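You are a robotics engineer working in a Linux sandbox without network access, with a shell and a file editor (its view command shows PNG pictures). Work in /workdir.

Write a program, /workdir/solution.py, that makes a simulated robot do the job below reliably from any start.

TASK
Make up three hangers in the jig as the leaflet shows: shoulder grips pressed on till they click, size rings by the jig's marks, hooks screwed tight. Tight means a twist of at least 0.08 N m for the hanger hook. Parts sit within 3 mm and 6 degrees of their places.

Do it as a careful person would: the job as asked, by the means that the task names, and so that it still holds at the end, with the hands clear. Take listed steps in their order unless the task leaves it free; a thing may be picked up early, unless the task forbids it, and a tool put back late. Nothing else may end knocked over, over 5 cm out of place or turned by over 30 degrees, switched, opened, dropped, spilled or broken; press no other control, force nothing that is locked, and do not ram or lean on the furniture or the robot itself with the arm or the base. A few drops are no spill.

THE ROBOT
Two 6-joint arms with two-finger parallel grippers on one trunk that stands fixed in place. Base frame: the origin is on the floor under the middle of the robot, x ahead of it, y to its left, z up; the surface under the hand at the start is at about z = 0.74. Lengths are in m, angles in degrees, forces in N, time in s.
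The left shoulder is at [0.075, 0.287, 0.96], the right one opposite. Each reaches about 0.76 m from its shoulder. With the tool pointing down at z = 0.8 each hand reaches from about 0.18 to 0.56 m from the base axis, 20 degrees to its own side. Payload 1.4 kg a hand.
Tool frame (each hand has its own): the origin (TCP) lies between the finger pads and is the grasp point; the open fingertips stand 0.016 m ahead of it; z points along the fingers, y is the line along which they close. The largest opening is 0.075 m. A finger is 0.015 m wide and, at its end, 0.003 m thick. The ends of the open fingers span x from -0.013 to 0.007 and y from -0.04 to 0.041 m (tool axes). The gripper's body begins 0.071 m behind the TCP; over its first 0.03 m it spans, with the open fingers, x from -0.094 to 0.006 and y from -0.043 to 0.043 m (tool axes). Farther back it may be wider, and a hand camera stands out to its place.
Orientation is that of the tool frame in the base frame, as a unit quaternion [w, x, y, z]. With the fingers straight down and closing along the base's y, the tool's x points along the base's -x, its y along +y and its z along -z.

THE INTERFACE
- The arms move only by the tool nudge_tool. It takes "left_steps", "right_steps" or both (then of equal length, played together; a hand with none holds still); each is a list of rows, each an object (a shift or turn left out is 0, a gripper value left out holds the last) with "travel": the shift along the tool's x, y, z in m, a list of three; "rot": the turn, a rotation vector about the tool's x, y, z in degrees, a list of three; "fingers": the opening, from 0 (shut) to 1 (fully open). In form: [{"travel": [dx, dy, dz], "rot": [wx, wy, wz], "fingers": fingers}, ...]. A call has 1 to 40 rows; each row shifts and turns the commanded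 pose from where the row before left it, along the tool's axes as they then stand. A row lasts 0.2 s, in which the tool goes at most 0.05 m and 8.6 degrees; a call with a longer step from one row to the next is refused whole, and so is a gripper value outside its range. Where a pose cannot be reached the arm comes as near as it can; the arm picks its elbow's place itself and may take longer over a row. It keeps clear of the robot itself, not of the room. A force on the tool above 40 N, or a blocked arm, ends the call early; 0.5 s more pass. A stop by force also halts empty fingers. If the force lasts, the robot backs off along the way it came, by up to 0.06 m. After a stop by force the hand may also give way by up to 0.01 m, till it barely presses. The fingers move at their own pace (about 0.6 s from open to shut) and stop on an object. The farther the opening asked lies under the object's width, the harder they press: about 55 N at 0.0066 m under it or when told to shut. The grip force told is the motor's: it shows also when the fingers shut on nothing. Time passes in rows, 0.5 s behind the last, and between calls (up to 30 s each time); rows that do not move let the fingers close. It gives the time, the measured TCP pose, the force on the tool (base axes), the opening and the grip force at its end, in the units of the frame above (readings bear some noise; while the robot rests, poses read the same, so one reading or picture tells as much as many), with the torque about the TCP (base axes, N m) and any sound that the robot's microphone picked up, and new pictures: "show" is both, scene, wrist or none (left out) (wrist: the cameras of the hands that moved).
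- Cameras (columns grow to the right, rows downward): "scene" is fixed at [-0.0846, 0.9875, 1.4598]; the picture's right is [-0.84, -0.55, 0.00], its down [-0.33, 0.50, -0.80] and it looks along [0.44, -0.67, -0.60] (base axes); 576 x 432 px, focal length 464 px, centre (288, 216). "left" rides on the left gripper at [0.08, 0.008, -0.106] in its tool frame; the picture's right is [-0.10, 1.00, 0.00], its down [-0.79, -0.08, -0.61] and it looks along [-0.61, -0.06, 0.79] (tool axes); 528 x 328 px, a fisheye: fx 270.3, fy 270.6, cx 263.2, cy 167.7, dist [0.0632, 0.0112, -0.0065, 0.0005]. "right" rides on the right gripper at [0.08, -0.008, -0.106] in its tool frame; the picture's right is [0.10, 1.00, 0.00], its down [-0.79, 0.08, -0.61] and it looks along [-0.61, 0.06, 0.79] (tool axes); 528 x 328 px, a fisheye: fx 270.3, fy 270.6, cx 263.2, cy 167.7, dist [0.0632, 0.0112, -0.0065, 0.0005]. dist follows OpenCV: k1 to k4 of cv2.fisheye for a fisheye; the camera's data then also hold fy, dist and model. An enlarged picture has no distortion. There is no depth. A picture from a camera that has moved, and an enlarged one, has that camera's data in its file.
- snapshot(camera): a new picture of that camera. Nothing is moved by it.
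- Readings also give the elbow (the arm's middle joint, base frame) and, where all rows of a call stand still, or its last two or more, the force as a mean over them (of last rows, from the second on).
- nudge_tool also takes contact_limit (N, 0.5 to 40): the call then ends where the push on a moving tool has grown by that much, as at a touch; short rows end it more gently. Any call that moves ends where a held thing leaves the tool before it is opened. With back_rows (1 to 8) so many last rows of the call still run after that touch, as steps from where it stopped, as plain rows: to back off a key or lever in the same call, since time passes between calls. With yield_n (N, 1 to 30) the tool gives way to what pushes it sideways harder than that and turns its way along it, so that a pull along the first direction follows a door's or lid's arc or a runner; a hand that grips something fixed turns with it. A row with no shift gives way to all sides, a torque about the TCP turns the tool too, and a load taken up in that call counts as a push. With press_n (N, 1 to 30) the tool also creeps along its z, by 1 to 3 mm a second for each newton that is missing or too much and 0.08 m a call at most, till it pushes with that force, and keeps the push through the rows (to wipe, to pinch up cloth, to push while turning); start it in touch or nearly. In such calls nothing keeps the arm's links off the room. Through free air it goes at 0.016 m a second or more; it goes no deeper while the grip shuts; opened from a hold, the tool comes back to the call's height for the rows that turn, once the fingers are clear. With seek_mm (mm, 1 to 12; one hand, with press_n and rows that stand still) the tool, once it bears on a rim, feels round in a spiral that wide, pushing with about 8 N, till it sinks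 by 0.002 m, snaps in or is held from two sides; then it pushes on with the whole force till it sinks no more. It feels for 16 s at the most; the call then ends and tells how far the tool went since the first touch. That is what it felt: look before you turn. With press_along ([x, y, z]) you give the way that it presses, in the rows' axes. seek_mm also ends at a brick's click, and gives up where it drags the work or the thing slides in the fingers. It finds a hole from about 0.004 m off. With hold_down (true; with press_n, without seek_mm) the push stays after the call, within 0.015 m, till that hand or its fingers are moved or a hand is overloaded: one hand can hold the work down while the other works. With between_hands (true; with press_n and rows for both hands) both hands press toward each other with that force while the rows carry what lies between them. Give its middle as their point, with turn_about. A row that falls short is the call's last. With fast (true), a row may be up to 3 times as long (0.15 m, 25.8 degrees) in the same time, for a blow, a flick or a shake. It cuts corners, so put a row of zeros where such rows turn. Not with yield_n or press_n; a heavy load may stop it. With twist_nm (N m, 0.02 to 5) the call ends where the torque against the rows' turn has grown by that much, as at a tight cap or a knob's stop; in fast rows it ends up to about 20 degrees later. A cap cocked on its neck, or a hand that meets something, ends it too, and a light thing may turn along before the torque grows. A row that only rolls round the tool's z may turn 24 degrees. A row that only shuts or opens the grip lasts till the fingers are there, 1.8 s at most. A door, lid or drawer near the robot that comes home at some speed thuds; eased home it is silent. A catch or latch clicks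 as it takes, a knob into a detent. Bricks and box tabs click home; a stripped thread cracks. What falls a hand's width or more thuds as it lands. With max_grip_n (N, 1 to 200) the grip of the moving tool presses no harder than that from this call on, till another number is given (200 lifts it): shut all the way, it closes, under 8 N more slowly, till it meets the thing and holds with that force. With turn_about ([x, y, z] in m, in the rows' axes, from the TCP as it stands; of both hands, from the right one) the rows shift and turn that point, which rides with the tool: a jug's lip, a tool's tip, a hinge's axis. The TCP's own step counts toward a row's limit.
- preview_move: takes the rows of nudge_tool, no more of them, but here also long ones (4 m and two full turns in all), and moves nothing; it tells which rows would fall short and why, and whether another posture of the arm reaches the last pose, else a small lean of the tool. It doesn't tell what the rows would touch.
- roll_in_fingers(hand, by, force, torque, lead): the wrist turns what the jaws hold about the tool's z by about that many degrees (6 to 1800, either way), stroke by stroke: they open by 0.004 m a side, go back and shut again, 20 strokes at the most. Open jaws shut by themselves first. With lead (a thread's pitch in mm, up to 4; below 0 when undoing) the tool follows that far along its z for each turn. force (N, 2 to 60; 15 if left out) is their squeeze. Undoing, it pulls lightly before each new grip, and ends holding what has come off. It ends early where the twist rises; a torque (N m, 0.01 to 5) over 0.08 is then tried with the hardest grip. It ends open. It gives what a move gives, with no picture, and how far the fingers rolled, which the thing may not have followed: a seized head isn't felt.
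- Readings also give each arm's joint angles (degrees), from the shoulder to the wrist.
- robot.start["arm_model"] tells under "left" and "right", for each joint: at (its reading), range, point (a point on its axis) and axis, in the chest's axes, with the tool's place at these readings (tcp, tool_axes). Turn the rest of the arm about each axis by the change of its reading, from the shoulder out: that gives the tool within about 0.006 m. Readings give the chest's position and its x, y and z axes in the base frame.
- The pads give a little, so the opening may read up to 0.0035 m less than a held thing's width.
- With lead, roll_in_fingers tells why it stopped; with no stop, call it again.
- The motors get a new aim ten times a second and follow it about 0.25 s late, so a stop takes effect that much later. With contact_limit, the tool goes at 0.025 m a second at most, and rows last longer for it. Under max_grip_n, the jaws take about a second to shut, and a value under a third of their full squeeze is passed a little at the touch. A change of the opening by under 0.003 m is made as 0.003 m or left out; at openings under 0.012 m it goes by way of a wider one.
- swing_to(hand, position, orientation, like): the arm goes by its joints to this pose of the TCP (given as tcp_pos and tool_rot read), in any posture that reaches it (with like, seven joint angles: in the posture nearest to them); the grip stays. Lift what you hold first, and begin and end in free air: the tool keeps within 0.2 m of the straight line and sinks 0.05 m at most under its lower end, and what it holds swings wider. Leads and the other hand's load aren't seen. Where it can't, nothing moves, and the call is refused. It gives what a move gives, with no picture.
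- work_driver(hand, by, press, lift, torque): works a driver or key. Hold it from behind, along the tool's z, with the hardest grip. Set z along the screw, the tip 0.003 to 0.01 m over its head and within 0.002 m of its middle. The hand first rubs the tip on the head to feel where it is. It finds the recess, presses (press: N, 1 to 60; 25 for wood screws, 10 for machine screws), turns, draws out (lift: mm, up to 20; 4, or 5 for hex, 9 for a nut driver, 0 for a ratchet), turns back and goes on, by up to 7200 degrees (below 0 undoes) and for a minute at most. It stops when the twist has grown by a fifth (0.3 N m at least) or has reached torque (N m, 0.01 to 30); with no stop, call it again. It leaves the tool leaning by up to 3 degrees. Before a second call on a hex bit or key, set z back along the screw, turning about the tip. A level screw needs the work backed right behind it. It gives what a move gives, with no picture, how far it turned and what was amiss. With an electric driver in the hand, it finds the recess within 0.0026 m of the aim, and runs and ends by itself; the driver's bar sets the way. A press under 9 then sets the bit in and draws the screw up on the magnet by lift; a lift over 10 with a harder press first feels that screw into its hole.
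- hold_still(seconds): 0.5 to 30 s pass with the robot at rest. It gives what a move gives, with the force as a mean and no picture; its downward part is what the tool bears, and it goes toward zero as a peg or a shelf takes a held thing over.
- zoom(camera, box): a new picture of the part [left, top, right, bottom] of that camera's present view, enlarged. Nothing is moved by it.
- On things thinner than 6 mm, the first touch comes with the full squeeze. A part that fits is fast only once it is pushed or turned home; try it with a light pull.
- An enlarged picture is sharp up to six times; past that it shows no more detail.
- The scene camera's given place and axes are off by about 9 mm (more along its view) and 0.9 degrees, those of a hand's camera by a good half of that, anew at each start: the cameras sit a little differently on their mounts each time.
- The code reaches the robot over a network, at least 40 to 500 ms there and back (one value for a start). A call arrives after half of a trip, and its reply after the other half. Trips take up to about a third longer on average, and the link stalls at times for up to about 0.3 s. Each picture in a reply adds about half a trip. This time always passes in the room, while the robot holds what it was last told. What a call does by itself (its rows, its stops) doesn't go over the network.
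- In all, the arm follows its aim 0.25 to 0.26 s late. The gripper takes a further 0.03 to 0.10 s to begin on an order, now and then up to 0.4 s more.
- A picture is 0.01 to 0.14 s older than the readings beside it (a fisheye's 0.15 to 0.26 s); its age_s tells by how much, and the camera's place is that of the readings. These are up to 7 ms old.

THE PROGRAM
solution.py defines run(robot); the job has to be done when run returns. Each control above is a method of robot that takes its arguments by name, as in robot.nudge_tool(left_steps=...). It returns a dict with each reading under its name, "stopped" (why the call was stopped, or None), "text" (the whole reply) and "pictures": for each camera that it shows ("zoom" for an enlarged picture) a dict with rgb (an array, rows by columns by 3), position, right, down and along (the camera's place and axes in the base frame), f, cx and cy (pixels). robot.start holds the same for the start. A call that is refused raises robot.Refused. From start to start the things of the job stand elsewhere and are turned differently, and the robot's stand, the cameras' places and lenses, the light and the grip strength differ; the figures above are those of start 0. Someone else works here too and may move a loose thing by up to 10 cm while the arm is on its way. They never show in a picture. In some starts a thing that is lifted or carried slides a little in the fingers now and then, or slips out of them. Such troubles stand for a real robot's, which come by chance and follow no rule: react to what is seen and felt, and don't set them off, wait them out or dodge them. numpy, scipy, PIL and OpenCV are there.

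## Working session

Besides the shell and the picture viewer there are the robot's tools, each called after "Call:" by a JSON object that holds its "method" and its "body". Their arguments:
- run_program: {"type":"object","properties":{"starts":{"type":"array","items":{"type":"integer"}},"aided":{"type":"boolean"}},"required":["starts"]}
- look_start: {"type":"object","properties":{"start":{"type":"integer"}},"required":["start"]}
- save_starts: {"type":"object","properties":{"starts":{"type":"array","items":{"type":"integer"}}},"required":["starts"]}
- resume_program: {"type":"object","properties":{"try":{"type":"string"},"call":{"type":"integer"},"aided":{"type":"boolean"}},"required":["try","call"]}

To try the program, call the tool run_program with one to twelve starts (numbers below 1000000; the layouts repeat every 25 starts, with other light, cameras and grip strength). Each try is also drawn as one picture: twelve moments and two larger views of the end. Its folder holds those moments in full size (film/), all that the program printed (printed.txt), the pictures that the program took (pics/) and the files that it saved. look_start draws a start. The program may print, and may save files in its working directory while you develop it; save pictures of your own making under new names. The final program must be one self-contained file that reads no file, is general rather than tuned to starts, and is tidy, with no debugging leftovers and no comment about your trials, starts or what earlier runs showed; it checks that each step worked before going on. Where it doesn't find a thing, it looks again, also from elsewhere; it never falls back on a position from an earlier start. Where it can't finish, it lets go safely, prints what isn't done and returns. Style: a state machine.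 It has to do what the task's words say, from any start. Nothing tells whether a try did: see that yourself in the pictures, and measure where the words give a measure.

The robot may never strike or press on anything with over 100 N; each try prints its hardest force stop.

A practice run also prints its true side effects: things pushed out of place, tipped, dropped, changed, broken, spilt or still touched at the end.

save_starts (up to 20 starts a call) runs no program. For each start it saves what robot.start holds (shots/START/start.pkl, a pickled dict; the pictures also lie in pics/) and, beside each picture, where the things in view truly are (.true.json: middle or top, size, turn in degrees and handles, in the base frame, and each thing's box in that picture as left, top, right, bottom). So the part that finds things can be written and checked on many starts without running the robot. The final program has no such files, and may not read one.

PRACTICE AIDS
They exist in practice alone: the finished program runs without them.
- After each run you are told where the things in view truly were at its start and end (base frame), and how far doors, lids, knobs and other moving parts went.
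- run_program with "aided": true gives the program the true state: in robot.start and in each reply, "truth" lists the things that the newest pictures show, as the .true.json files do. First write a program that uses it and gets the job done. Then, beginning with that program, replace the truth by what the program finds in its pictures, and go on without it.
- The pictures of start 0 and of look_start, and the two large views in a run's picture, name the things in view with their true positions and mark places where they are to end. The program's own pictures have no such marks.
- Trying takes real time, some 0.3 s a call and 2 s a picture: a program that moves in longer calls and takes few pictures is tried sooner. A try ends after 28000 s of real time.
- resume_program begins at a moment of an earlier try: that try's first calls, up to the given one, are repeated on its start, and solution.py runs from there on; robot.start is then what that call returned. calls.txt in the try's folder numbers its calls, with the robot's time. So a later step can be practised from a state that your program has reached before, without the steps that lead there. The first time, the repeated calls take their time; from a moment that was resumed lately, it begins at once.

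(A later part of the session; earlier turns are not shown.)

Call:
{"method": "run_program", "body": {"starts": [248,132,133,135,136,137,138,139,141,143,145,151], "aided": false}}

```text
start 248: the program ran to its end; ended at 2806 s after 1757 calls; force stops 0; side effects: none; picture: runs/058_start248/film.png
truly, at the start (base frame, m): hanger bar middle [0.386, 0.494, 0.746], turned -179.0 degrees; red size ring middle [0.268, -0.211, 0.747], turned 153.0 degrees; hanger bar middle [0.37, 0.615, 0.746], turned -179.0 degrees; green size ring middle [0.207, -0.157, 0.747], turned 101.0 degrees; hanger bar middle [0.37, -0.056, 0.746], turned 1.0 degrees; yellow size ring middle [0.386, -0.295, 0.747], turned 69.0 degrees; hanger hook middle [0.616, -0.216, 0.794], turned -101.0 degrees; shoulder grip middle [0.206, 0.3, 0.748], turned -173.0 degrees; shoulder grip middle [0.25, 0.362, 0.748], turned -74.0 degrees; hanger hook middle [0.548, -0.203, 0.794], turned -101.0 degrees; shoulder grip middle [0.238, 0.246, 0.748], turned 62.0 degrees; shoulder grip middle [0.21, 0.165, 0.748], turned 153.0 degrees; hanger hook middle [0.479, -0.19, 0.794], turned -101.0 degrees; shoulder grip middle [0.264, 0.155, 0.748], turned 88.0 degrees; shoulder grip middle [0.226, 0.103, 0.748], turned 84.0 degrees; hook holder middle [0.548, -0.203, 0.751], turned -101.0 degrees
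truly, at the end (base frame, m): hanger bar middle [0.465, 0.219, 0.82], turned 90.0 degrees; red size ring middle [0.464, 0.219, 0.851], turned 168.0 degrees; hanger bar middle [0.325, 0.219, 0.819], turned 90.0 degrees; green size ring middle [0.395, 0.22, 0.851], turned 144.0 degrees; hanger bar middle [0.395, 0.22, 0.819], turned 90.0 degrees; yellow size ring middle [0.324, 0.219, 0.851], turned 88.0 degrees; hanger hook middle [0.325, 0.219, 0.9], turned -89.0 degrees; shoulder grip middle [0.324, 0.063, 0.789], turned -90.0 degrees; shoulder grip middle [0.465, 0.063, 0.789], turned 90.0 degrees; hanger hook middle [0.395, 0.22, 0.9], turned -89.0 degrees; shoulder grip middle [0.395, 0.064, 0.789], turned 90.0 degrees; shoulder grip middle [0.326, 0.375, 0.789], turned 90.0 degrees; hanger hook middle [0.463, 0.219, 0.9], turned -89.0 degrees; shoulder grip middle [0.395, 0.376, 0.789], turned 90.0 degrees; shoulder grip middle [0.466, 0.375, 0.789], turned -90.0 degrees; scrap tray middle [0.37, -0.62, 0.755], turned -90.0 degrees
All three hangers are made up.

start 132: the program ran to its end; ended at 3142 s after 1803 calls; force stops 0; side effects: none; picture: runs/058_start132/film.png
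truly, at the start (base frame, m): hanger bar middle [0.425, 0.654, 0.746], turned 180.0 degrees; red size ring middle [0.313, -0.017, 0.747], turned -133.0 degrees; hanger bar middle [0.437, 0.78, 0.746], turned -179.0 degrees; green size ring middle [0.318, -0.103, 0.747], turned 131.0 degrees; hanger bar middle [0.416, 0.092, 0.746], turned 1.0 degrees; yellow size ring middle [0.388, -0.08, 0.747], turned -159.0 degrees; hanger hook middle [0.604, -0.016, 0.794], turned -90.0 degrees; shoulder grip middle [0.271, 0.477, 0.748], turned -1.0 degrees; shoulder grip middle [0.268, 0.542, 0.748], turned 107.0 degrees; hanger hook middle [0.534, -0.016, 0.794], turned -90.0 degrees; shoulder grip middle [0.295, 0.323, 0.748], turned -152.0 degrees; shoulder grip middle [0.229, 0.402, 0.748], turned 126.0 degrees; hanger hook middle [0.464, -0.015, 0.794], turned -90.0 degrees; shoulder grip middle [0.291, 0.39, 0.748], turned -139.0 degrees; shoulder grip middle [0.281, 0.249, 0.748], turned -81.0 degrees; scrap tray middle [0.42, -0.47, 0.755], turned -90.0 degrees
truly, at the end (base frame, m): hanger bar middle [0.445, 0.37, 0.819], turned 90.0 degrees; red size ring middle [0.515, 0.371, 0.851], turned -94.0 degrees; hanger bar middle [0.375, 0.37, 0.819], turned 90.0 degrees; green size ring middle [0.445, 0.37, 0.851], turned 171.0 degrees; hanger bar middle [0.515, 0.37, 0.82], turned 90.0 degrees; yellow size ring middle [0.375, 0.37, 0.851], turned -178.0 degrees; hanger hook middle [0.375, 0.37, 0.9], turned -91.0 degrees; shoulder grip middle [0.514, 0.214, 0.789], turned -90.0 degrees; shoulder grip middle [0.516, 0.526, 0.789], turned 90.0 degrees; hanger hook middle [0.445, 0.37, 0.9], turned -89.0 degrees; shoulder grip middle [0.374, 0.214, 0.789], turned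 90.0 degrees; shoulder grip middle [0.445, 0.214, 0.789], turned 91.0 degrees; hanger hook middle [0.515, 0.37, 0.9], turned -90.0 degrees; shoulder grip middle [0.376, 0.526, 0.789], turned -91.0 degrees; shoulder grip middle [0.446, 0.526, 0.789], turned 90.0 degrees; scrap tray middle [0.42, -0.47, 0.755], turned -90.0 degrees
All three hangers are made up.

start 133: the program ran to its end; ended at 2961 s after 1785 calls; force stops 0; side effects: none; picture: runs/058_start133/film.png
truly, at the start (base frame, m): hanger bar middle [0.407, 0.599, 0.746], turned 179.0 degrees; red size ring middle [0.41, -0.143, 0.747], turned 110.0 degrees; hanger bar middle [0.525, 0.738, 0.746], turned -178.0 degrees; green size ring middle [0.287, -0.092, 0.747], turned 145.0 degrees; hanger bar middle [0.427, 0.001, 0.746], turned 2.0 degrees; yellow size ring middle [0.468, -0.201, 0.747], turned 37.0 degrees; hanger hook middle [0.666, -0.119, 0.794], turned -95.0 degrees; shoulder grip middle [0.262, 0.5, 0.748], turned 55.0 degrees; shoulder grip middle [0.258, 0.393, 0.748], turned -146.0 degrees; hanger hook middle [0.596, -0.113, 0.794], turned -95.0 degrees; shoulder grip middle [0.258, 0.319, 0.748], turned 76.0 degrees; shoulder grip middle [0.312, 0.321, 0.748], turned 103.0 degrees; hanger hook middle [0.527, -0.106, 0.794], turned -95.0 degrees; shoulder grip middle [0.272, 0.221, 0.748], turned -61.0 degrees; shoulder grip middle [0.253, 0.11, 0.748], turned 81.0 degrees; scrap tray middle [0.42, -0.52, 0.755], turned -90.0 degrees
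truly, at the end (base frame, m): hanger bar middle [0.515, 0.32, 0.82], turned 90.0 degrees; red size ring middle [0.515, 0.32, 0.851], turned 103.0 degrees; hanger bar middle [0.375, 0.32, 0.82], turned 90.0 degrees; green size ring middle [0.445, 0.321, 0.851], turned -175.0 degrees; hanger bar middle [0.445, 0.32, 0.819], turned 90.0 degrees; yellow size ring middle [0.374, 0.32, 0.851], turned 116.0 degrees; hanger hook middle [0.373, 0.32, 0.9], turned -89.0 degrees; shoulder grip middle [0.516, 0.476, 0.789], turned 89.0 degrees; shoulder grip middle [0.376, 0.476, 0.789], turned -90.0 degrees; hanger hook middle [0.445, 0.32, 0.9], turned -88.0 degrees; shoulder grip middle [0.375, 0.164, 0.789], turned -90.0 degrees; shoulder grip middle [0.444, 0.164, 0.789], turned -90.0 degrees; hanger hook middle [0.515, 0.32, 0.9], turned -95.0 degrees; shoulder grip middle [0.446, 0.476, 0.789], turned 90.0 degrees; shoulder grip middle [0.514, 0.164, 0.789], turned 90.0 degrees; scrap tray middle [0.42, -0.52, 0.755], turned -90.0 degrees
All three hangers are made up.

start 135: the program ran to its end; ended at 2659 s after 1742 calls; force stops 0; side effects: none; picture: runs/058_start135/film.png
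truly, at the start (base frame, m): hanger bar middle [0.51, 0.496, 0.746], turned -179.0 degrees; red size ring middle [0.352, -0.194, 0.747], turned 49.0 degrees; hanger bar middle [0.488, 0.65, 0.746], turned -179.0 degrees; green size ring middle [0.312, -0.338, 0.747], turned 101.0 degrees; hanger bar middle [0.47, -0.068, 0.746], turned -1.0 degrees; yellow size ring middle [0.423, -0.221, 0.747], turned -4.0 degrees; hanger hook middle [0.655, -0.169, 0.794], turned -61.0 degrees; shoulder grip middle [0.337, 0.379, 0.748], turned -36.0 degrees; shoulder grip middle [0.34, 0.328, 0.748], turned -84.0 degrees; hanger hook middle [0.594, -0.203, 0.794], turned -61.0 degrees; shoulder grip middle [0.293, 0.224, 0.748], turned 87.0 degrees; shoulder grip middle [0.351, 0.271, 0.748], turned 113.0 degrees; hanger hook middle [0.533, -0.236, 0.794], turned -61.0 degrees; shoulder grip middle [0.35, 0.133, 0.748], turned -117.0 degrees; shoulder grip middle [0.305, 0.047, 0.748], turned -111.0 degrees; hook holder middle [0.594, -0.202, 0.751], turned -61.0 degrees
truly, at the end (base frame, m): hanger bar middle [0.495, 0.22, 0.82], turned 90.0 degrees; red size ring middle [0.565, 0.219, 0.851], turned 103.0 degrees; hanger bar middle [0.565, 0.22, 0.819], turned 90.0 degrees; green size ring middle [0.495, 0.221, 0.851], turned 106.0 degrees; hanger bar middle [0.425, 0.219, 0.819], turned 90.0 degrees; yellow size ring middle [0.425, 0.22, 0.851], turned 37.0 degrees; hanger hook middle [0.425, 0.219, 0.9], turned -89.0 degrees; shoulder grip middle [0.566, 0.376, 0.789], turned -91.0 degrees; shoulder grip middle [0.494, 0.064, 0.789], turned -90.0 degrees; hanger hook middle [0.495, 0.22, 0.9], turned -90.0 degrees; shoulder grip middle [0.426, 0.375, 0.789],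 turned 89.0 degrees; shoulder grip middle [0.424, 0.063, 0.789], turned 89.0 degrees; hanger hook middle [0.565, 0.22, 0.9], turned -90.0 degrees; shoulder grip middle [0.564, 0.064, 0.789], turned -90.0 degrees; shoulder grip middle [0.496, 0.376, 0.789], turned -91.0 degrees
All three hangers are made up.

start 136: the program ran to its end; ended at 3083 s after 1838 calls; force stops 0; side effects: none; picture: runs/058_start136/film.png
truly, at the start (base frame, m): hanger bar middle [0.52, 0.502, 0.746], turned -180.0 degrees; red size ring middle [0.376, -0.139, 0.747], turned 168.0 degrees; hanger bar middle [0.512, 0.652, 0.746], turned 174.0 degrees; green size ring middle [0.371, -0.187, 0.747], turned 152.0 degrees; hanger bar middle [0.462, -0.048, 0.746], turned 1.0 degrees; yellow size ring middle [0.456, -0.195, 0.747], turned 89.0 degrees; hanger hook middle [0.715, -0.17, 0.794], turned -70.0 degrees; shoulder grip middle [0.309, 0.349, 0.748], turned -80.0 degrees; shoulder grip middle [0.357, 0.293, 0.748], turned 19.0 degrees; hanger hook middle [0.65, -0.194, 0.794], turned -70.0 degrees; shoulder grip middle [0.313, 0.209, 0.748], turned -12.0 degrees; shoulder grip middle [0.368, 0.191, 0.748], turned -135.0 degrees; hanger hook middle [0.584, -0.219, 0.794], turned -70.0 degrees; shoulder grip middle [0.366, 0.106, 0.748], turned 0.0 degrees; shoulder grip middle [0.3, 0.055, 0.748], turned -164.0 degrees; hook holder middle [0.65, -0.194, 0.751], turned -70.0 degrees
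truly, at the end (base frame, m): hanger bar middle [0.565, 0.219, 0.819], turned 90.0 degrees; red size ring middle [0.565, 0.219, 0.851], turned 159.0 degrees; hanger bar middle [0.495, 0.221, 0.819], turned 90.0 degrees; green size ring middle [0.495, 0.22, 0.851], turned 155.0 degrees; hanger bar middle [0.425, 0.22, 0.819], turned 90.0 degrees; yellow size ring middle [0.425, 0.22, 0.851], turned 80.0 degrees; hanger hook middle [0.425, 0.22, 0.9], turned -90.0 degrees; shoulder grip middle [0.495, 0.377, 0.789], turned 90.0 degrees; shoulder grip middle [0.426, 0.376, 0.789], turned -90.0 degrees; hanger hook middle [0.495, 0.221, 0.9], turned -90.0 degrees; shoulder grip middle [0.565, 0.063, 0.789], turned 91.0 degrees; shoulder grip middle [0.494, 0.065, 0.789], turned -90.0 degrees; hanger hook middle [0.565, 0.219, 0.9], turned -93.0 degrees; shoulder grip middle [0.424, 0.064, 0.789], turned 90.0 degrees; shoulder grip middle [0.565, 0.375, 0.789], turned -90.0 degrees
PICK: the grip is not where it was
All three hangers are made up.

start 137: the program ran to its end; ended at 2693 s after 1823 calls; force stops 0; side effects: none; picture: runs/058_start137/film.png
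truly, at the start (base frame, m): hanger bar middle [0.475, 0.654, 0.746], turned 180.0 degrees; red size ring middle [0.451, -0.19, 0.747], turned 135.0 degrees; hanger bar middle [0.521, 0.786, 0.746], turned 170.0 degrees; green size ring middle [0.303, -0.023, 0.747], turned 118.0 degrees; hanger bar middle [0.475, 0.085, 0.746], turned 0.0 degrees; yellow size ring middle [0.438, -0.125, 0.747], turned -56.0 degrees; hanger hook middle [0.6, -0.019, 0.794], turned -90.0 degrees; shoulder grip middle [0.298, 0.573, 0.748], turned -154.0 degrees; shoulder grip middle [0.341, 0.475, 0.748], turned 168.0 degrees; hanger hook middle [0.53, -0.019, 0.794], turned -90.0 degrees; shoulder grip middle [0.286, 0.387, 0.748], turned -13.0 degrees; shoulder grip middle [0.35, 0.363, 0.748], turned 104.0 degrees; hanger hook middle [0.46, -0.02, 0.794], turned -90.0 degrees; shoulder grip middle [0.296, 0.317, 0.748], turned 71.0 degrees; shoulder grip middle [0.303, 0.193, 0.748], turned -11.0 degrees; scrap tray middle [0.47, -0.47, 0.755], turned -90.0 degrees
truly, at the end (base frame, m): hanger bar middle [0.495, 0.37, 0.82], turned 90.0 degrees; red size ring middle [0.565, 0.371, 0.851], turned 156.0 degrees; hanger bar middle [0.425, 0.37, 0.819], turned 90.0 degrees; green size ring middle [0.495, 0.371, 0.851], turned -176.0 degrees; hanger bar middle [0.565, 0.37, 0.819], turned 90.0 degrees; yellow size ring middle [0.425, 0.37, 0.851], turned -40.0 degrees; hanger hook middle [0.425, 0.37, 0.9], turned -90.0 degrees; shoulder grip middle [0.564, 0.214, 0.789], turned 90.0 degrees; shoulder grip middle [0.566, 0.526, 0.789], turned 89.0 degrees; hanger hook middle [0.496, 0.37, 0.9], turned -90.0 degrees; shoulder grip middle [0.494, 0.214, 0.789], turned -90.0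 degrees; shoulder grip middle [0.424, 0.214, 0.789], turned -90.0 degrees; hanger hook middle [0.565, 0.37, 0.9], turned -91.0 degrees; shoulder grip middle [0.426, 0.526, 0.789], turned 90.0 degrees; shoulder grip middle [0.495, 0.526, 0.789], turned 90.0 degrees
DELIVER: the bar slipped out of the fingers
PICK: the grip is not where it was
All three hangers are made up.

start 138: the program ran to its end; ended at 2625 s after 1767 calls; force stops 0; side effects: none; picture: runs/058_start138/film.png
truly, at the start (base frame, m): hanger bar middle [0.525, 0.504, 0.746], turned 180.0 degrees; red size ring middle [0.369, -0.19, 0.747], turned 152.0 degrees; hanger bar middle [0.616, 0.613, 0.746], turned -179.0 degrees; green size ring middle [0.431, -0.234, 0.747], turned 121.0 degrees; hanger bar middle [0.501, -0.051, 0.746], turned -1.0 degrees; yellow size ring middle [0.48, -0.157, 0.747], turned -17.0 degrees; hanger hook middle [0.626, -0.234, 0.794], turned -99.0 degrees; shoulder grip middle [0.378, 0.317, 0.748], turned -30.0 degrees; shoulder grip middle [0.35, 0.389, 0.748], turned 12.0 degrees; hanger hook middle [0.557, -0.222, 0.794], turned -99.0 degrees; shoulder grip middle [0.397, 0.203, 0.748], turned -76.0 degrees; shoulder grip middle [0.347, 0.214, 0.748], turned 66.0 degrees; hanger hook middle [0.488, -0.211, 0.794], turned -99.0 degrees; shoulder grip middle [0.373, 0.136, 0.748], turned -88.0 degrees; shoulder grip middle [0.335, 0.038, 0.748], turned 117.0 degrees; hook holder middle [0.557, -0.222, 0.751], turned -99.0 degrees
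truly, at the end (base frame, m): hanger bar middle [0.615, 0.22, 0.82], turned 90.0 degrees; red size ring middle [0.616, 0.22, 0.851], turned 155.0 degrees; hanger bar middle [0.545, 0.22, 0.82], turned 90.0 degrees; green size ring middle [0.545, 0.22, 0.851], turned 147.0 degrees; hanger bar middle [0.475, 0.22, 0.819], turned 90.0 degrees; yellow size ring middle [0.475, 0.22, 0.851], turned -14.0 degrees; hanger hook middle [0.546, 0.22, 0.9], turned -89.0 degrees; shoulder grip middle [0.544, 0.064, 0.789], turned -90.0 degrees; shoulder grip middle [0.476, 0.376, 0.789], turned 90.0 degrees; hanger hook middle [0.475, 0.22, 0.9], turned -91.0 degrees; shoulder grip middle [0.614, 0.064, 0.789], turned -90.0 degrees; shoulder grip middle [0.474, 0.064, 0.789], turned 90.0 degrees; hanger hook middle [0.616, 0.22, 0.9], turned -89.0 degrees; shoulder grip middle [0.616, 0.376, 0.789], turned -90.0 degrees; shoulder grip middle [0.546, 0.376, 0.789], turned 90.0 degrees
PICK: the ring is not where it was
All three hangers are made up.

start 139: the program ran to its end; ended at 2703 s after 1728 calls; force stops 0; side effects: none; picture: runs/058_start139/film.png
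truly, at the start (base frame, m): hanger bar middle [0.429, 0.488, 0.746], turned -179.0 degrees; red size ring middle [0.288, -0.172, 0.747], turned 120.0 degrees; hanger bar middle [0.412, 0.624, 0.746], turned -174.0 degrees; green size ring middle [0.295, -0.26, 0.747], turned -156.0 degrees; hanger bar middle [0.432, -0.072, 0.746], turned 3.0 degrees; yellow size ring middle [0.378, -0.182, 0.747], turned -93.0 degrees; hanger hook middle [0.643, -0.229, 0.794], turned -97.0 degrees; shoulder grip middle [0.293, 0.294, 0.748], turned -23.0 degrees; shoulder grip middle [0.243, 0.238, 0.748], turned -19.0 degrees; hanger hook middle [0.573, -0.22, 0.794], turned -97.0 degrees; shoulder grip middle [0.316, 0.166, 0.748], turned -48.0 degrees; shoulder grip middle [0.252, 0.168, 0.748], turned -179.0 degrees; hanger hook middle [0.504, -0.212, 0.794], turned -97.0 degrees; shoulder grip middle [0.265, 0.09, 0.748], turned -2.0 degrees; shoulder grip middle [0.257, 0.025, 0.748], turned -38.0 degrees; hook holder middle [0.573, -0.22, 0.751], turned -97.0 degrees
truly, at the end (base frame, m): hanger bar middle [0.515, 0.22, 0.819], turned 90.0 degrees; red size ring middle [0.516, 0.221, 0.851], turned 147.0 degrees; hanger bar middle [0.445, 0.22, 0.819], turned 90.0 degrees; green size ring middle [0.445, 0.221, 0.851], turned -98.0 degrees; hanger bar middle [0.375, 0.221, 0.819], turned 90.0 degrees; yellow size ring middle [0.375, 0.221, 0.851], turned -73.0 degrees; hanger hook middle [0.375, 0.22, 0.9], turned -88.0 degrees; shoulder grip middle [0.445, 0.064, 0.789], turned -90.0 degrees; shoulder grip middle [0.376, 0.377, 0.789], turned 90.0 degrees; hanger hook middle [0.515, 0.22, 0.9], turned -88.0 degrees; shoulder grip middle [0.374, 0.065, 0.789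], turned 89.0 degrees; shoulder grip middle [0.446, 0.376, 0.789], turned -90.0 degrees; hanger hook middle [0.445, 0.22, 0.9], turned -90.0 degrees; shoulder grip middle [0.515, 0.376, 0.789], turned 90.0 degrees; shoulder grip middle [0.515, 0.064, 0.789], turned 90.0 degrees
PICK: the grip is not where it was
All three hangers are made up.

start 141: the program ran to its end; ended at 2651 s after 1817 calls; force stops 0; side effects: none; picture: runs/058_start141/film.png
truly, at the start (base frame, m): hanger bar middle [0.425, 0.554, 0.746], turned 180.0 degrees; red size ring middle [0.288, -0.205, 0.747], turned -79.0 degrees; hanger bar middle [0.435, 0.695, 0.746], turned -169.0 degrees; green size ring middle [0.298, -0.137, 0.747], turned -30.0 degrees; hanger bar middle [0.487, -0.038, 0.746], turned 0.0 degrees; yellow size ring middle [0.366, -0.149, 0.747], turned 75.0 degrees; hanger hook middle [0.6, -0.174, 0.794], turned -91.0 degrees; shoulder grip middle [0.293, 0.349, 0.748], turned -44.0 degrees; shoulder grip middle [0.288, 0.442, 0.748], turned 71.0 degrees; hanger hook middle [0.53, -0.173, 0.794], turned -91.0 degrees; shoulder grip middle [0.267, 0.29, 0.748], turned -17.0 degrees; shoulder grip middle [0.293, 0.128, 0.748], turned -89.0 degrees; hanger hook middle [0.46, -0.172, 0.794], turned -91.0 degrees; shoulder grip middle [0.299, 0.196, 0.748], turned -111.0 degrees; shoulder grip middle [0.25, 0.074, 0.748], turned 118.0 degrees; hook holder middle [0.53, -0.173, 0.751], turned -91.0 degrees
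truly, at the end (base frame, m): hanger bar middle [0.445, 0.27, 0.82], turned 90.0 degrees; red size ring middle [0.516, 0.269, 0.851], turned -59.0 degrees; hanger bar middle [0.375, 0.269, 0.819], turned 90.0 degrees; green size ring middle [0.445, 0.27, 0.851], turned -14.0 degrees; hanger bar middle [0.515, 0.269, 0.819], turned -90.0 degrees; yellow size ring middle [0.376, 0.269, 0.851], turned 70.0 degrees; hanger hook middle [0.375, 0.269, 0.9], turned -88.0 degrees; shoulder grip middle [0.376, 0.425, 0.789], turned -90.0 degrees; shoulder grip middle [0.515, 0.113, 0.789], turned -90.0 degrees; hanger hook middle [0.446, 0.27, 0.9], turned -87.0 degrees; shoulder grip middle [0.375, 0.113, 0.789], turned -90.0 degrees; shoulder grip middle [0.516, 0.425, 0.789], turned 90.0 degrees; hanger hook middle [0.515, 0.269, 0.9], turned -91.0 degrees; shoulder grip middle [0.444, 0.114, 0.789], turned -90.0 degrees; shoulder grip middle [0.446, 0.426, 0.789], turned -90.0 degrees; scrap tray middle [0.42, -0.57, 0.755], turned -90.0 degrees
DELIVER: the grip slipped out of the fingers
All three hangers are made up.

start 143: the program ran to its end; ended at 2688 s after 1839 calls; force stops 0; side effects: none; picture: runs/058_start143/film.png
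truly, at the start (base frame, m): hanger bar middle [0.425, 0.504, 0.746], turned 180.0 degrees; red size ring middle [0.402, -0.175, 0.747], turned 12.0 degrees; hanger bar middle [0.472, 0.647, 0.746], turned 173.0 degrees; green size ring middle [0.27, -0.13, 0.747], turned -91.0 degrees; hanger bar middle [0.432, -0.047, 0.746], turned -2.0 degrees; yellow size ring middle [0.422, -0.261, 0.747], turned -166.0 degrees; hanger hook middle [0.624, -0.197, 0.794], turned -100.0 degrees; shoulder grip middle [0.25, 0.421, 0.748], turned -110.0 degrees; shoulder grip middle [0.281, 0.339, 0.748], turned -177.0 degrees; hanger hook middle [0.555, -0.184, 0.794], turned -100.0 degrees; shoulder grip middle [0.327, 0.104, 0.748], turned -85.0 degrees; shoulder grip middle [0.275, 0.115, 0.748], turned 52.0 degrees; hanger hook middle [0.487, -0.172, 0.794], turned -100.0 degrees; shoulder grip middle [0.241, 0.193, 0.748], turned 153.0 degrees; shoulder grip middle [0.318, 0.04, 0.748], turned -92.0 degrees; scrap tray middle [0.42, -0.62, 0.755], turned -90.0 degrees
truly, at the end (base frame, m): hanger bar middle [0.515, 0.22, 0.819], turned 90.0 degrees; red size ring middle [0.515, 0.221, 0.851], turned 5.0 degrees; hanger bar middle [0.445, 0.221, 0.819], turned 90.0 degrees; green size ring middle [0.445, 0.22, 0.851], turned -34.0 degrees; hanger bar middle [0.375, 0.22, 0.819], turned 90.0 degrees; yellow size ring middle [0.375, 0.22, 0.851], turned -171.0 degrees; hanger hook middle [0.375, 0.22, 0.9], turned -91.0 degrees; shoulder grip middle [0.445, 0.377, 0.789], turned -90.0 degrees; shoulder grip middle [0.514, 0.064, 0.789], turned 90.0 degrees; hanger hook middle [0.515, 0.22, 0.9], turned -89.0 degrees; shoulder grip middle [0.375, 0.064, 0.789], turned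 -90.0 degrees; shoulder grip middle [0.444, 0.065, 0.789], turned 90.0 degrees; hanger hook middle [0.445, 0.22, 0.9], turned -88.0 degrees; shoulder grip middle [0.375, 0.376, 0.789], turned 90.0 degrees; shoulder grip middle [0.516, 0.376, 0.789], turned -91.0 degrees
DELIVER: the grip does not go on
DELIVER: the grip does not sit right in its spot
All three hangers are made up.

start 145: the program ran to its end; ended at 3202 s after 1796 calls; force stops 0; side effects: none; picture: runs/058_start145/film.png
truly, at the start (base frame, m): hanger bar middle [0.471, 0.497, 0.746], turned 179.0 degrees; red size ring middle [0.396, -0.193, 0.747], turned -6.0 degrees; hanger bar middle [0.548, 0.647, 0.746], turned 173.0 degrees; green size ring middle [0.402, -0.134, 0.747], turned 152.0 degrees; hanger bar middle [0.532, -0.052, 0.746], turned -1.0 degrees; yellow size ring middle [0.348, -0.253, 0.747], turned -175.0 degrees; hanger hook middle [0.639, -0.205, 0.794], turned -79.0 degrees; shoulder grip middle [0.307, 0.351, 0.748], turned -128.0 degrees; shoulder grip middle [0.363, 0.355, 0.748], turned -173.0 degrees; hanger hook middle [0.57, -0.218, 0.794], turned -79.0 degrees; shoulder grip middle [0.296, 0.264, 0.748], turned -115.0 degrees; shoulder grip middle [0.333, 0.2, 0.748], turned -44.0 degrees; hanger hook middle [0.501, -0.231, 0.794], turned -79.0 degrees; shoulder grip middle [0.342, 0.131, 0.748], turned 4.0 degrees; shoulder grip middle [0.288, 0.138, 0.748], turned 3.0 degrees; scrap tray middle [0.47, -0.62, 0.755], turned -90.0 degrees
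truly, at the end (base frame, m): hanger bar middle [0.565, 0.22, 0.819], turned 90.0 degrees; red size ring middle [0.566, 0.22, 0.851], turned -6.0 degrees; hanger bar middle [0.495, 0.22, 0.82], turned 90.0 degrees; green size ring middle [0.495, 0.221, 0.851], turned 150.0 degrees; hanger bar middle [0.425, 0.221, 0.82], turned 90.0 degrees; yellow size ring middle [0.425, 0.22, 0.851], turned -155.0 degrees; hanger hook middle [0.496, 0.22, 0.9], turned -91.0 degrees; shoulder grip middle [0.496, 0.376, 0.789], turned -90.0 degrees; shoulder grip middle [0.424, 0.065, 0.789], turned 90.0 degrees; hanger hook middle [0.425, 0.22, 0.9], turned -88.0 degrees; shoulder grip middle [0.426, 0.376, 0.789], turned -91.0 degrees; shoulder grip middle [0.566, 0.376, 0.789], turned -90.0 degrees; hanger hook middle [0.565, 0.22, 0.9], turned -91.0 degrees; shoulder grip middle [0.565, 0.064, 0.789], turned 90.0 degrees; shoulder grip middle [0.494, 0.064, 0.789], turned 89.0 degrees
DELIVER: the grip is not to be seen at its spot
All three hangers are made up.

start 151: the program ran to its end; ended at 3913 s after 2346 calls; force stops 0; side effects: none; picture: runs/058_start151/film.png
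truly, at the start (base frame, m): hanger bar middle [0.6, 0.349, 0.746], turned -178.0 degrees; red size ring middle [0.446, -0.389, 0.747], turned 17.0 degrees; hanger bar middle [0.578, 0.48, 0.746], turned 179.0 degrees; green size ring middle [0.392, -0.306, 0.747], turned 146.0 degrees; hanger bar middle [0.573, -0.203, 0.746], turned -1.0 degrees; yellow size ring middle [0.512, -0.426, 0.747], turned -67.0 degrees; hanger hook middle [0.648, -0.313, 0.794], turned -91.0 degrees; shoulder grip middle [0.385, 0.252, 0.748], turned -84.0 degrees; shoulder grip middle [0.436, 0.238, 0.748], turned 166.0 degrees; hanger hook middle [0.578, -0.312, 0.794], turned -91.0 degrees; shoulder grip middle [0.443, 0.091, 0.748], turned -126.0 degrees; shoulder grip middle [0.376, 0.093, 0.748], turned -49.0 degrees; hanger hook middle [0.508, -0.312, 0.794], turned -91.0 degrees; shoulder grip middle [0.406, 0.028, 0.748], turned 171.0 degrees; shoulder grip middle [0.397, -0.022, 0.748], turned 70.0 degrees; hook holder middle [0.578, -0.312, 0.751], turned -91.0 degrees
truly, at the end (base frame, m): hanger bar middle [0.595, 0.07, 0.82], turned 90.0 degrees; red size ring middle [0.666, 0.07, 0.851], turned 81.0 degrees; hanger bar middle [0.665, 0.07, 0.819], turned 90.0 degrees; green size ring middle [0.596, 0.07, 0.851], turned -111.0 degrees; hanger bar middle [0.525, 0.07, 0.819], turned 90.0 degrees; yellow size ring middle [0.525, 0.071, 0.851], turned -25.0 degrees; hanger hook middle [0.525, 0.07, 0.9], turned -90.0 degrees; shoulder grip middle [0.525, 0.226, 0.789], turned -90.0 degrees; shoulder grip middle [0.594, -0.086, 0.789], turned 91.0 degrees; hanger hook middle [0.665, 0.07, 0.9], turned -86.0 degrees; shoulder grip middle [0.524, -0.086, 0.789],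 turned -90.0 degrees; shoulder grip middle [0.665, -0.086, 0.789], turned -89.0 degrees; hanger hook middle [0.597, 0.07, 0.9], turned -87.0 degrees; shoulder grip middle [0.595, 0.226, 0.789], turned -90.0 degrees; shoulder grip middle [0.665, 0.226, 0.789], turned 90.0 degrees
DELIVER: the grip is not to be seen at its spot
DELIVER: the grip is not to be seen at its spot
DELIVER: the grip is not to be seen at its spot
DELIVER: the grip is not to be seen at its spot
DELIVER: the grip is not to be seen at its spot
All three hangers are made up.
```

```bash
cd /workdir && cmp solution.py dev/final_v11.py && echo same && python -m py_compile solution.py && echo compiles && wc -l solution.py && grep -nE "open\(|pickle|truth|np\.load|imwrite|\.save\(" solution.py | head; ls runs | tail -15; ls runs/058_start151
```

```text
same
compiles
2451 solution.py
057_start131
057_start198
057_start223
058_start132
058_start133
058_start135
058_start136
058_start137
058_start138
058_start139
058_start141
058_start143
058_start145
058_start151
058_start248
calls.txt
film
film.png
pics
printed.txt
solution.py
```

View /workdir/runs/058_start151/film.png

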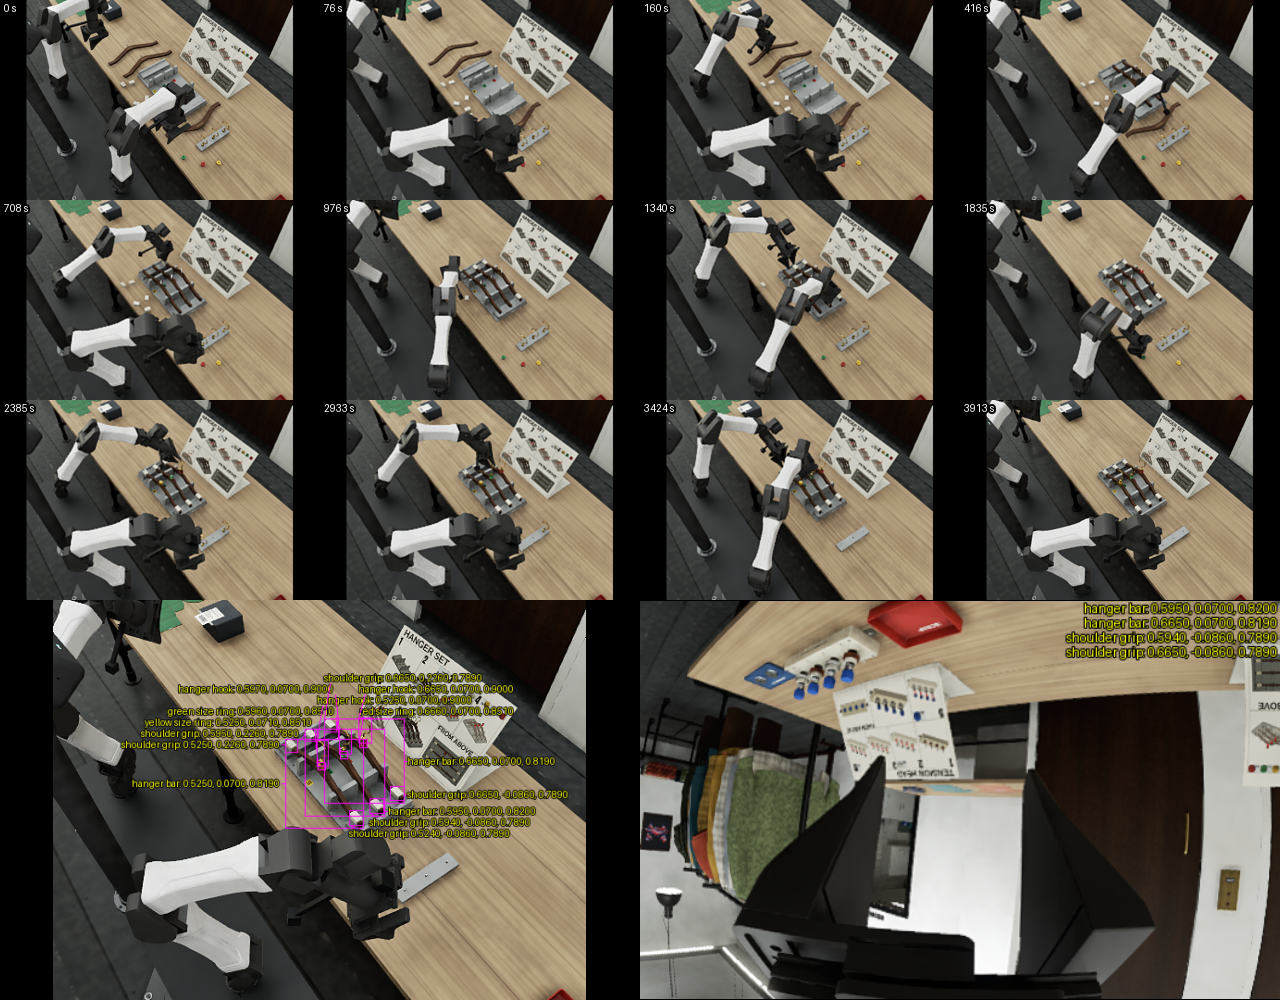

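```bash
cd /workdir && for d in runs/058_start*; do echo "== $d $(cmp -s $d/solution.py solution.py && echo same-program)"; cat $d/printed.txt | cut -c1-200 | head -30; done
```

```text
== runs/058_start132 same-program
All three hangers are made up.
== runs/058_start133 same-program
All three hangers are made up.
== runs/058_start135 same-program
All three hangers are made up.
== runs/058_start136 same-program
PICK: the grip is not where it was
All three hangers are made up.
== runs/058_start137 same-program
DELIVER: the bar slipped out of the fingers
PICK: the grip is not where it was
All three hangers are made up.
== runs/058_start138 same-program
PICK: the ring is not where it was
All three hangers are made up.
== runs/058_start139 same-program
PICK: the grip is not where it was
All three hangers are made up.
== runs/058_start141 same-program
DELIVER: the grip slipped out of the fingers
All three hangers are made up.
== runs/058_start143 same-program
DELIVER: the grip does not go on
DELIVER: the grip does not sit right in its spot
All three hangers are made up.
== runs/058_start145 same-program
DELIVER: the grip is not to be seen at its spot
All three hangers are made up.
== runs/058_start151 same-program
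DELIVER: the grip is not to be seen at its spot
DELIVER: the grip is not to be seen at its spot
DELIVER: the grip is not to be seen at its spot
DELIVER: the grip is not to be seen at its spot
DELIVER: the grip is not to be seen at its spot
All three hangers are made up.
== runs/058_start248 same-program
All three hangers are made up.
```

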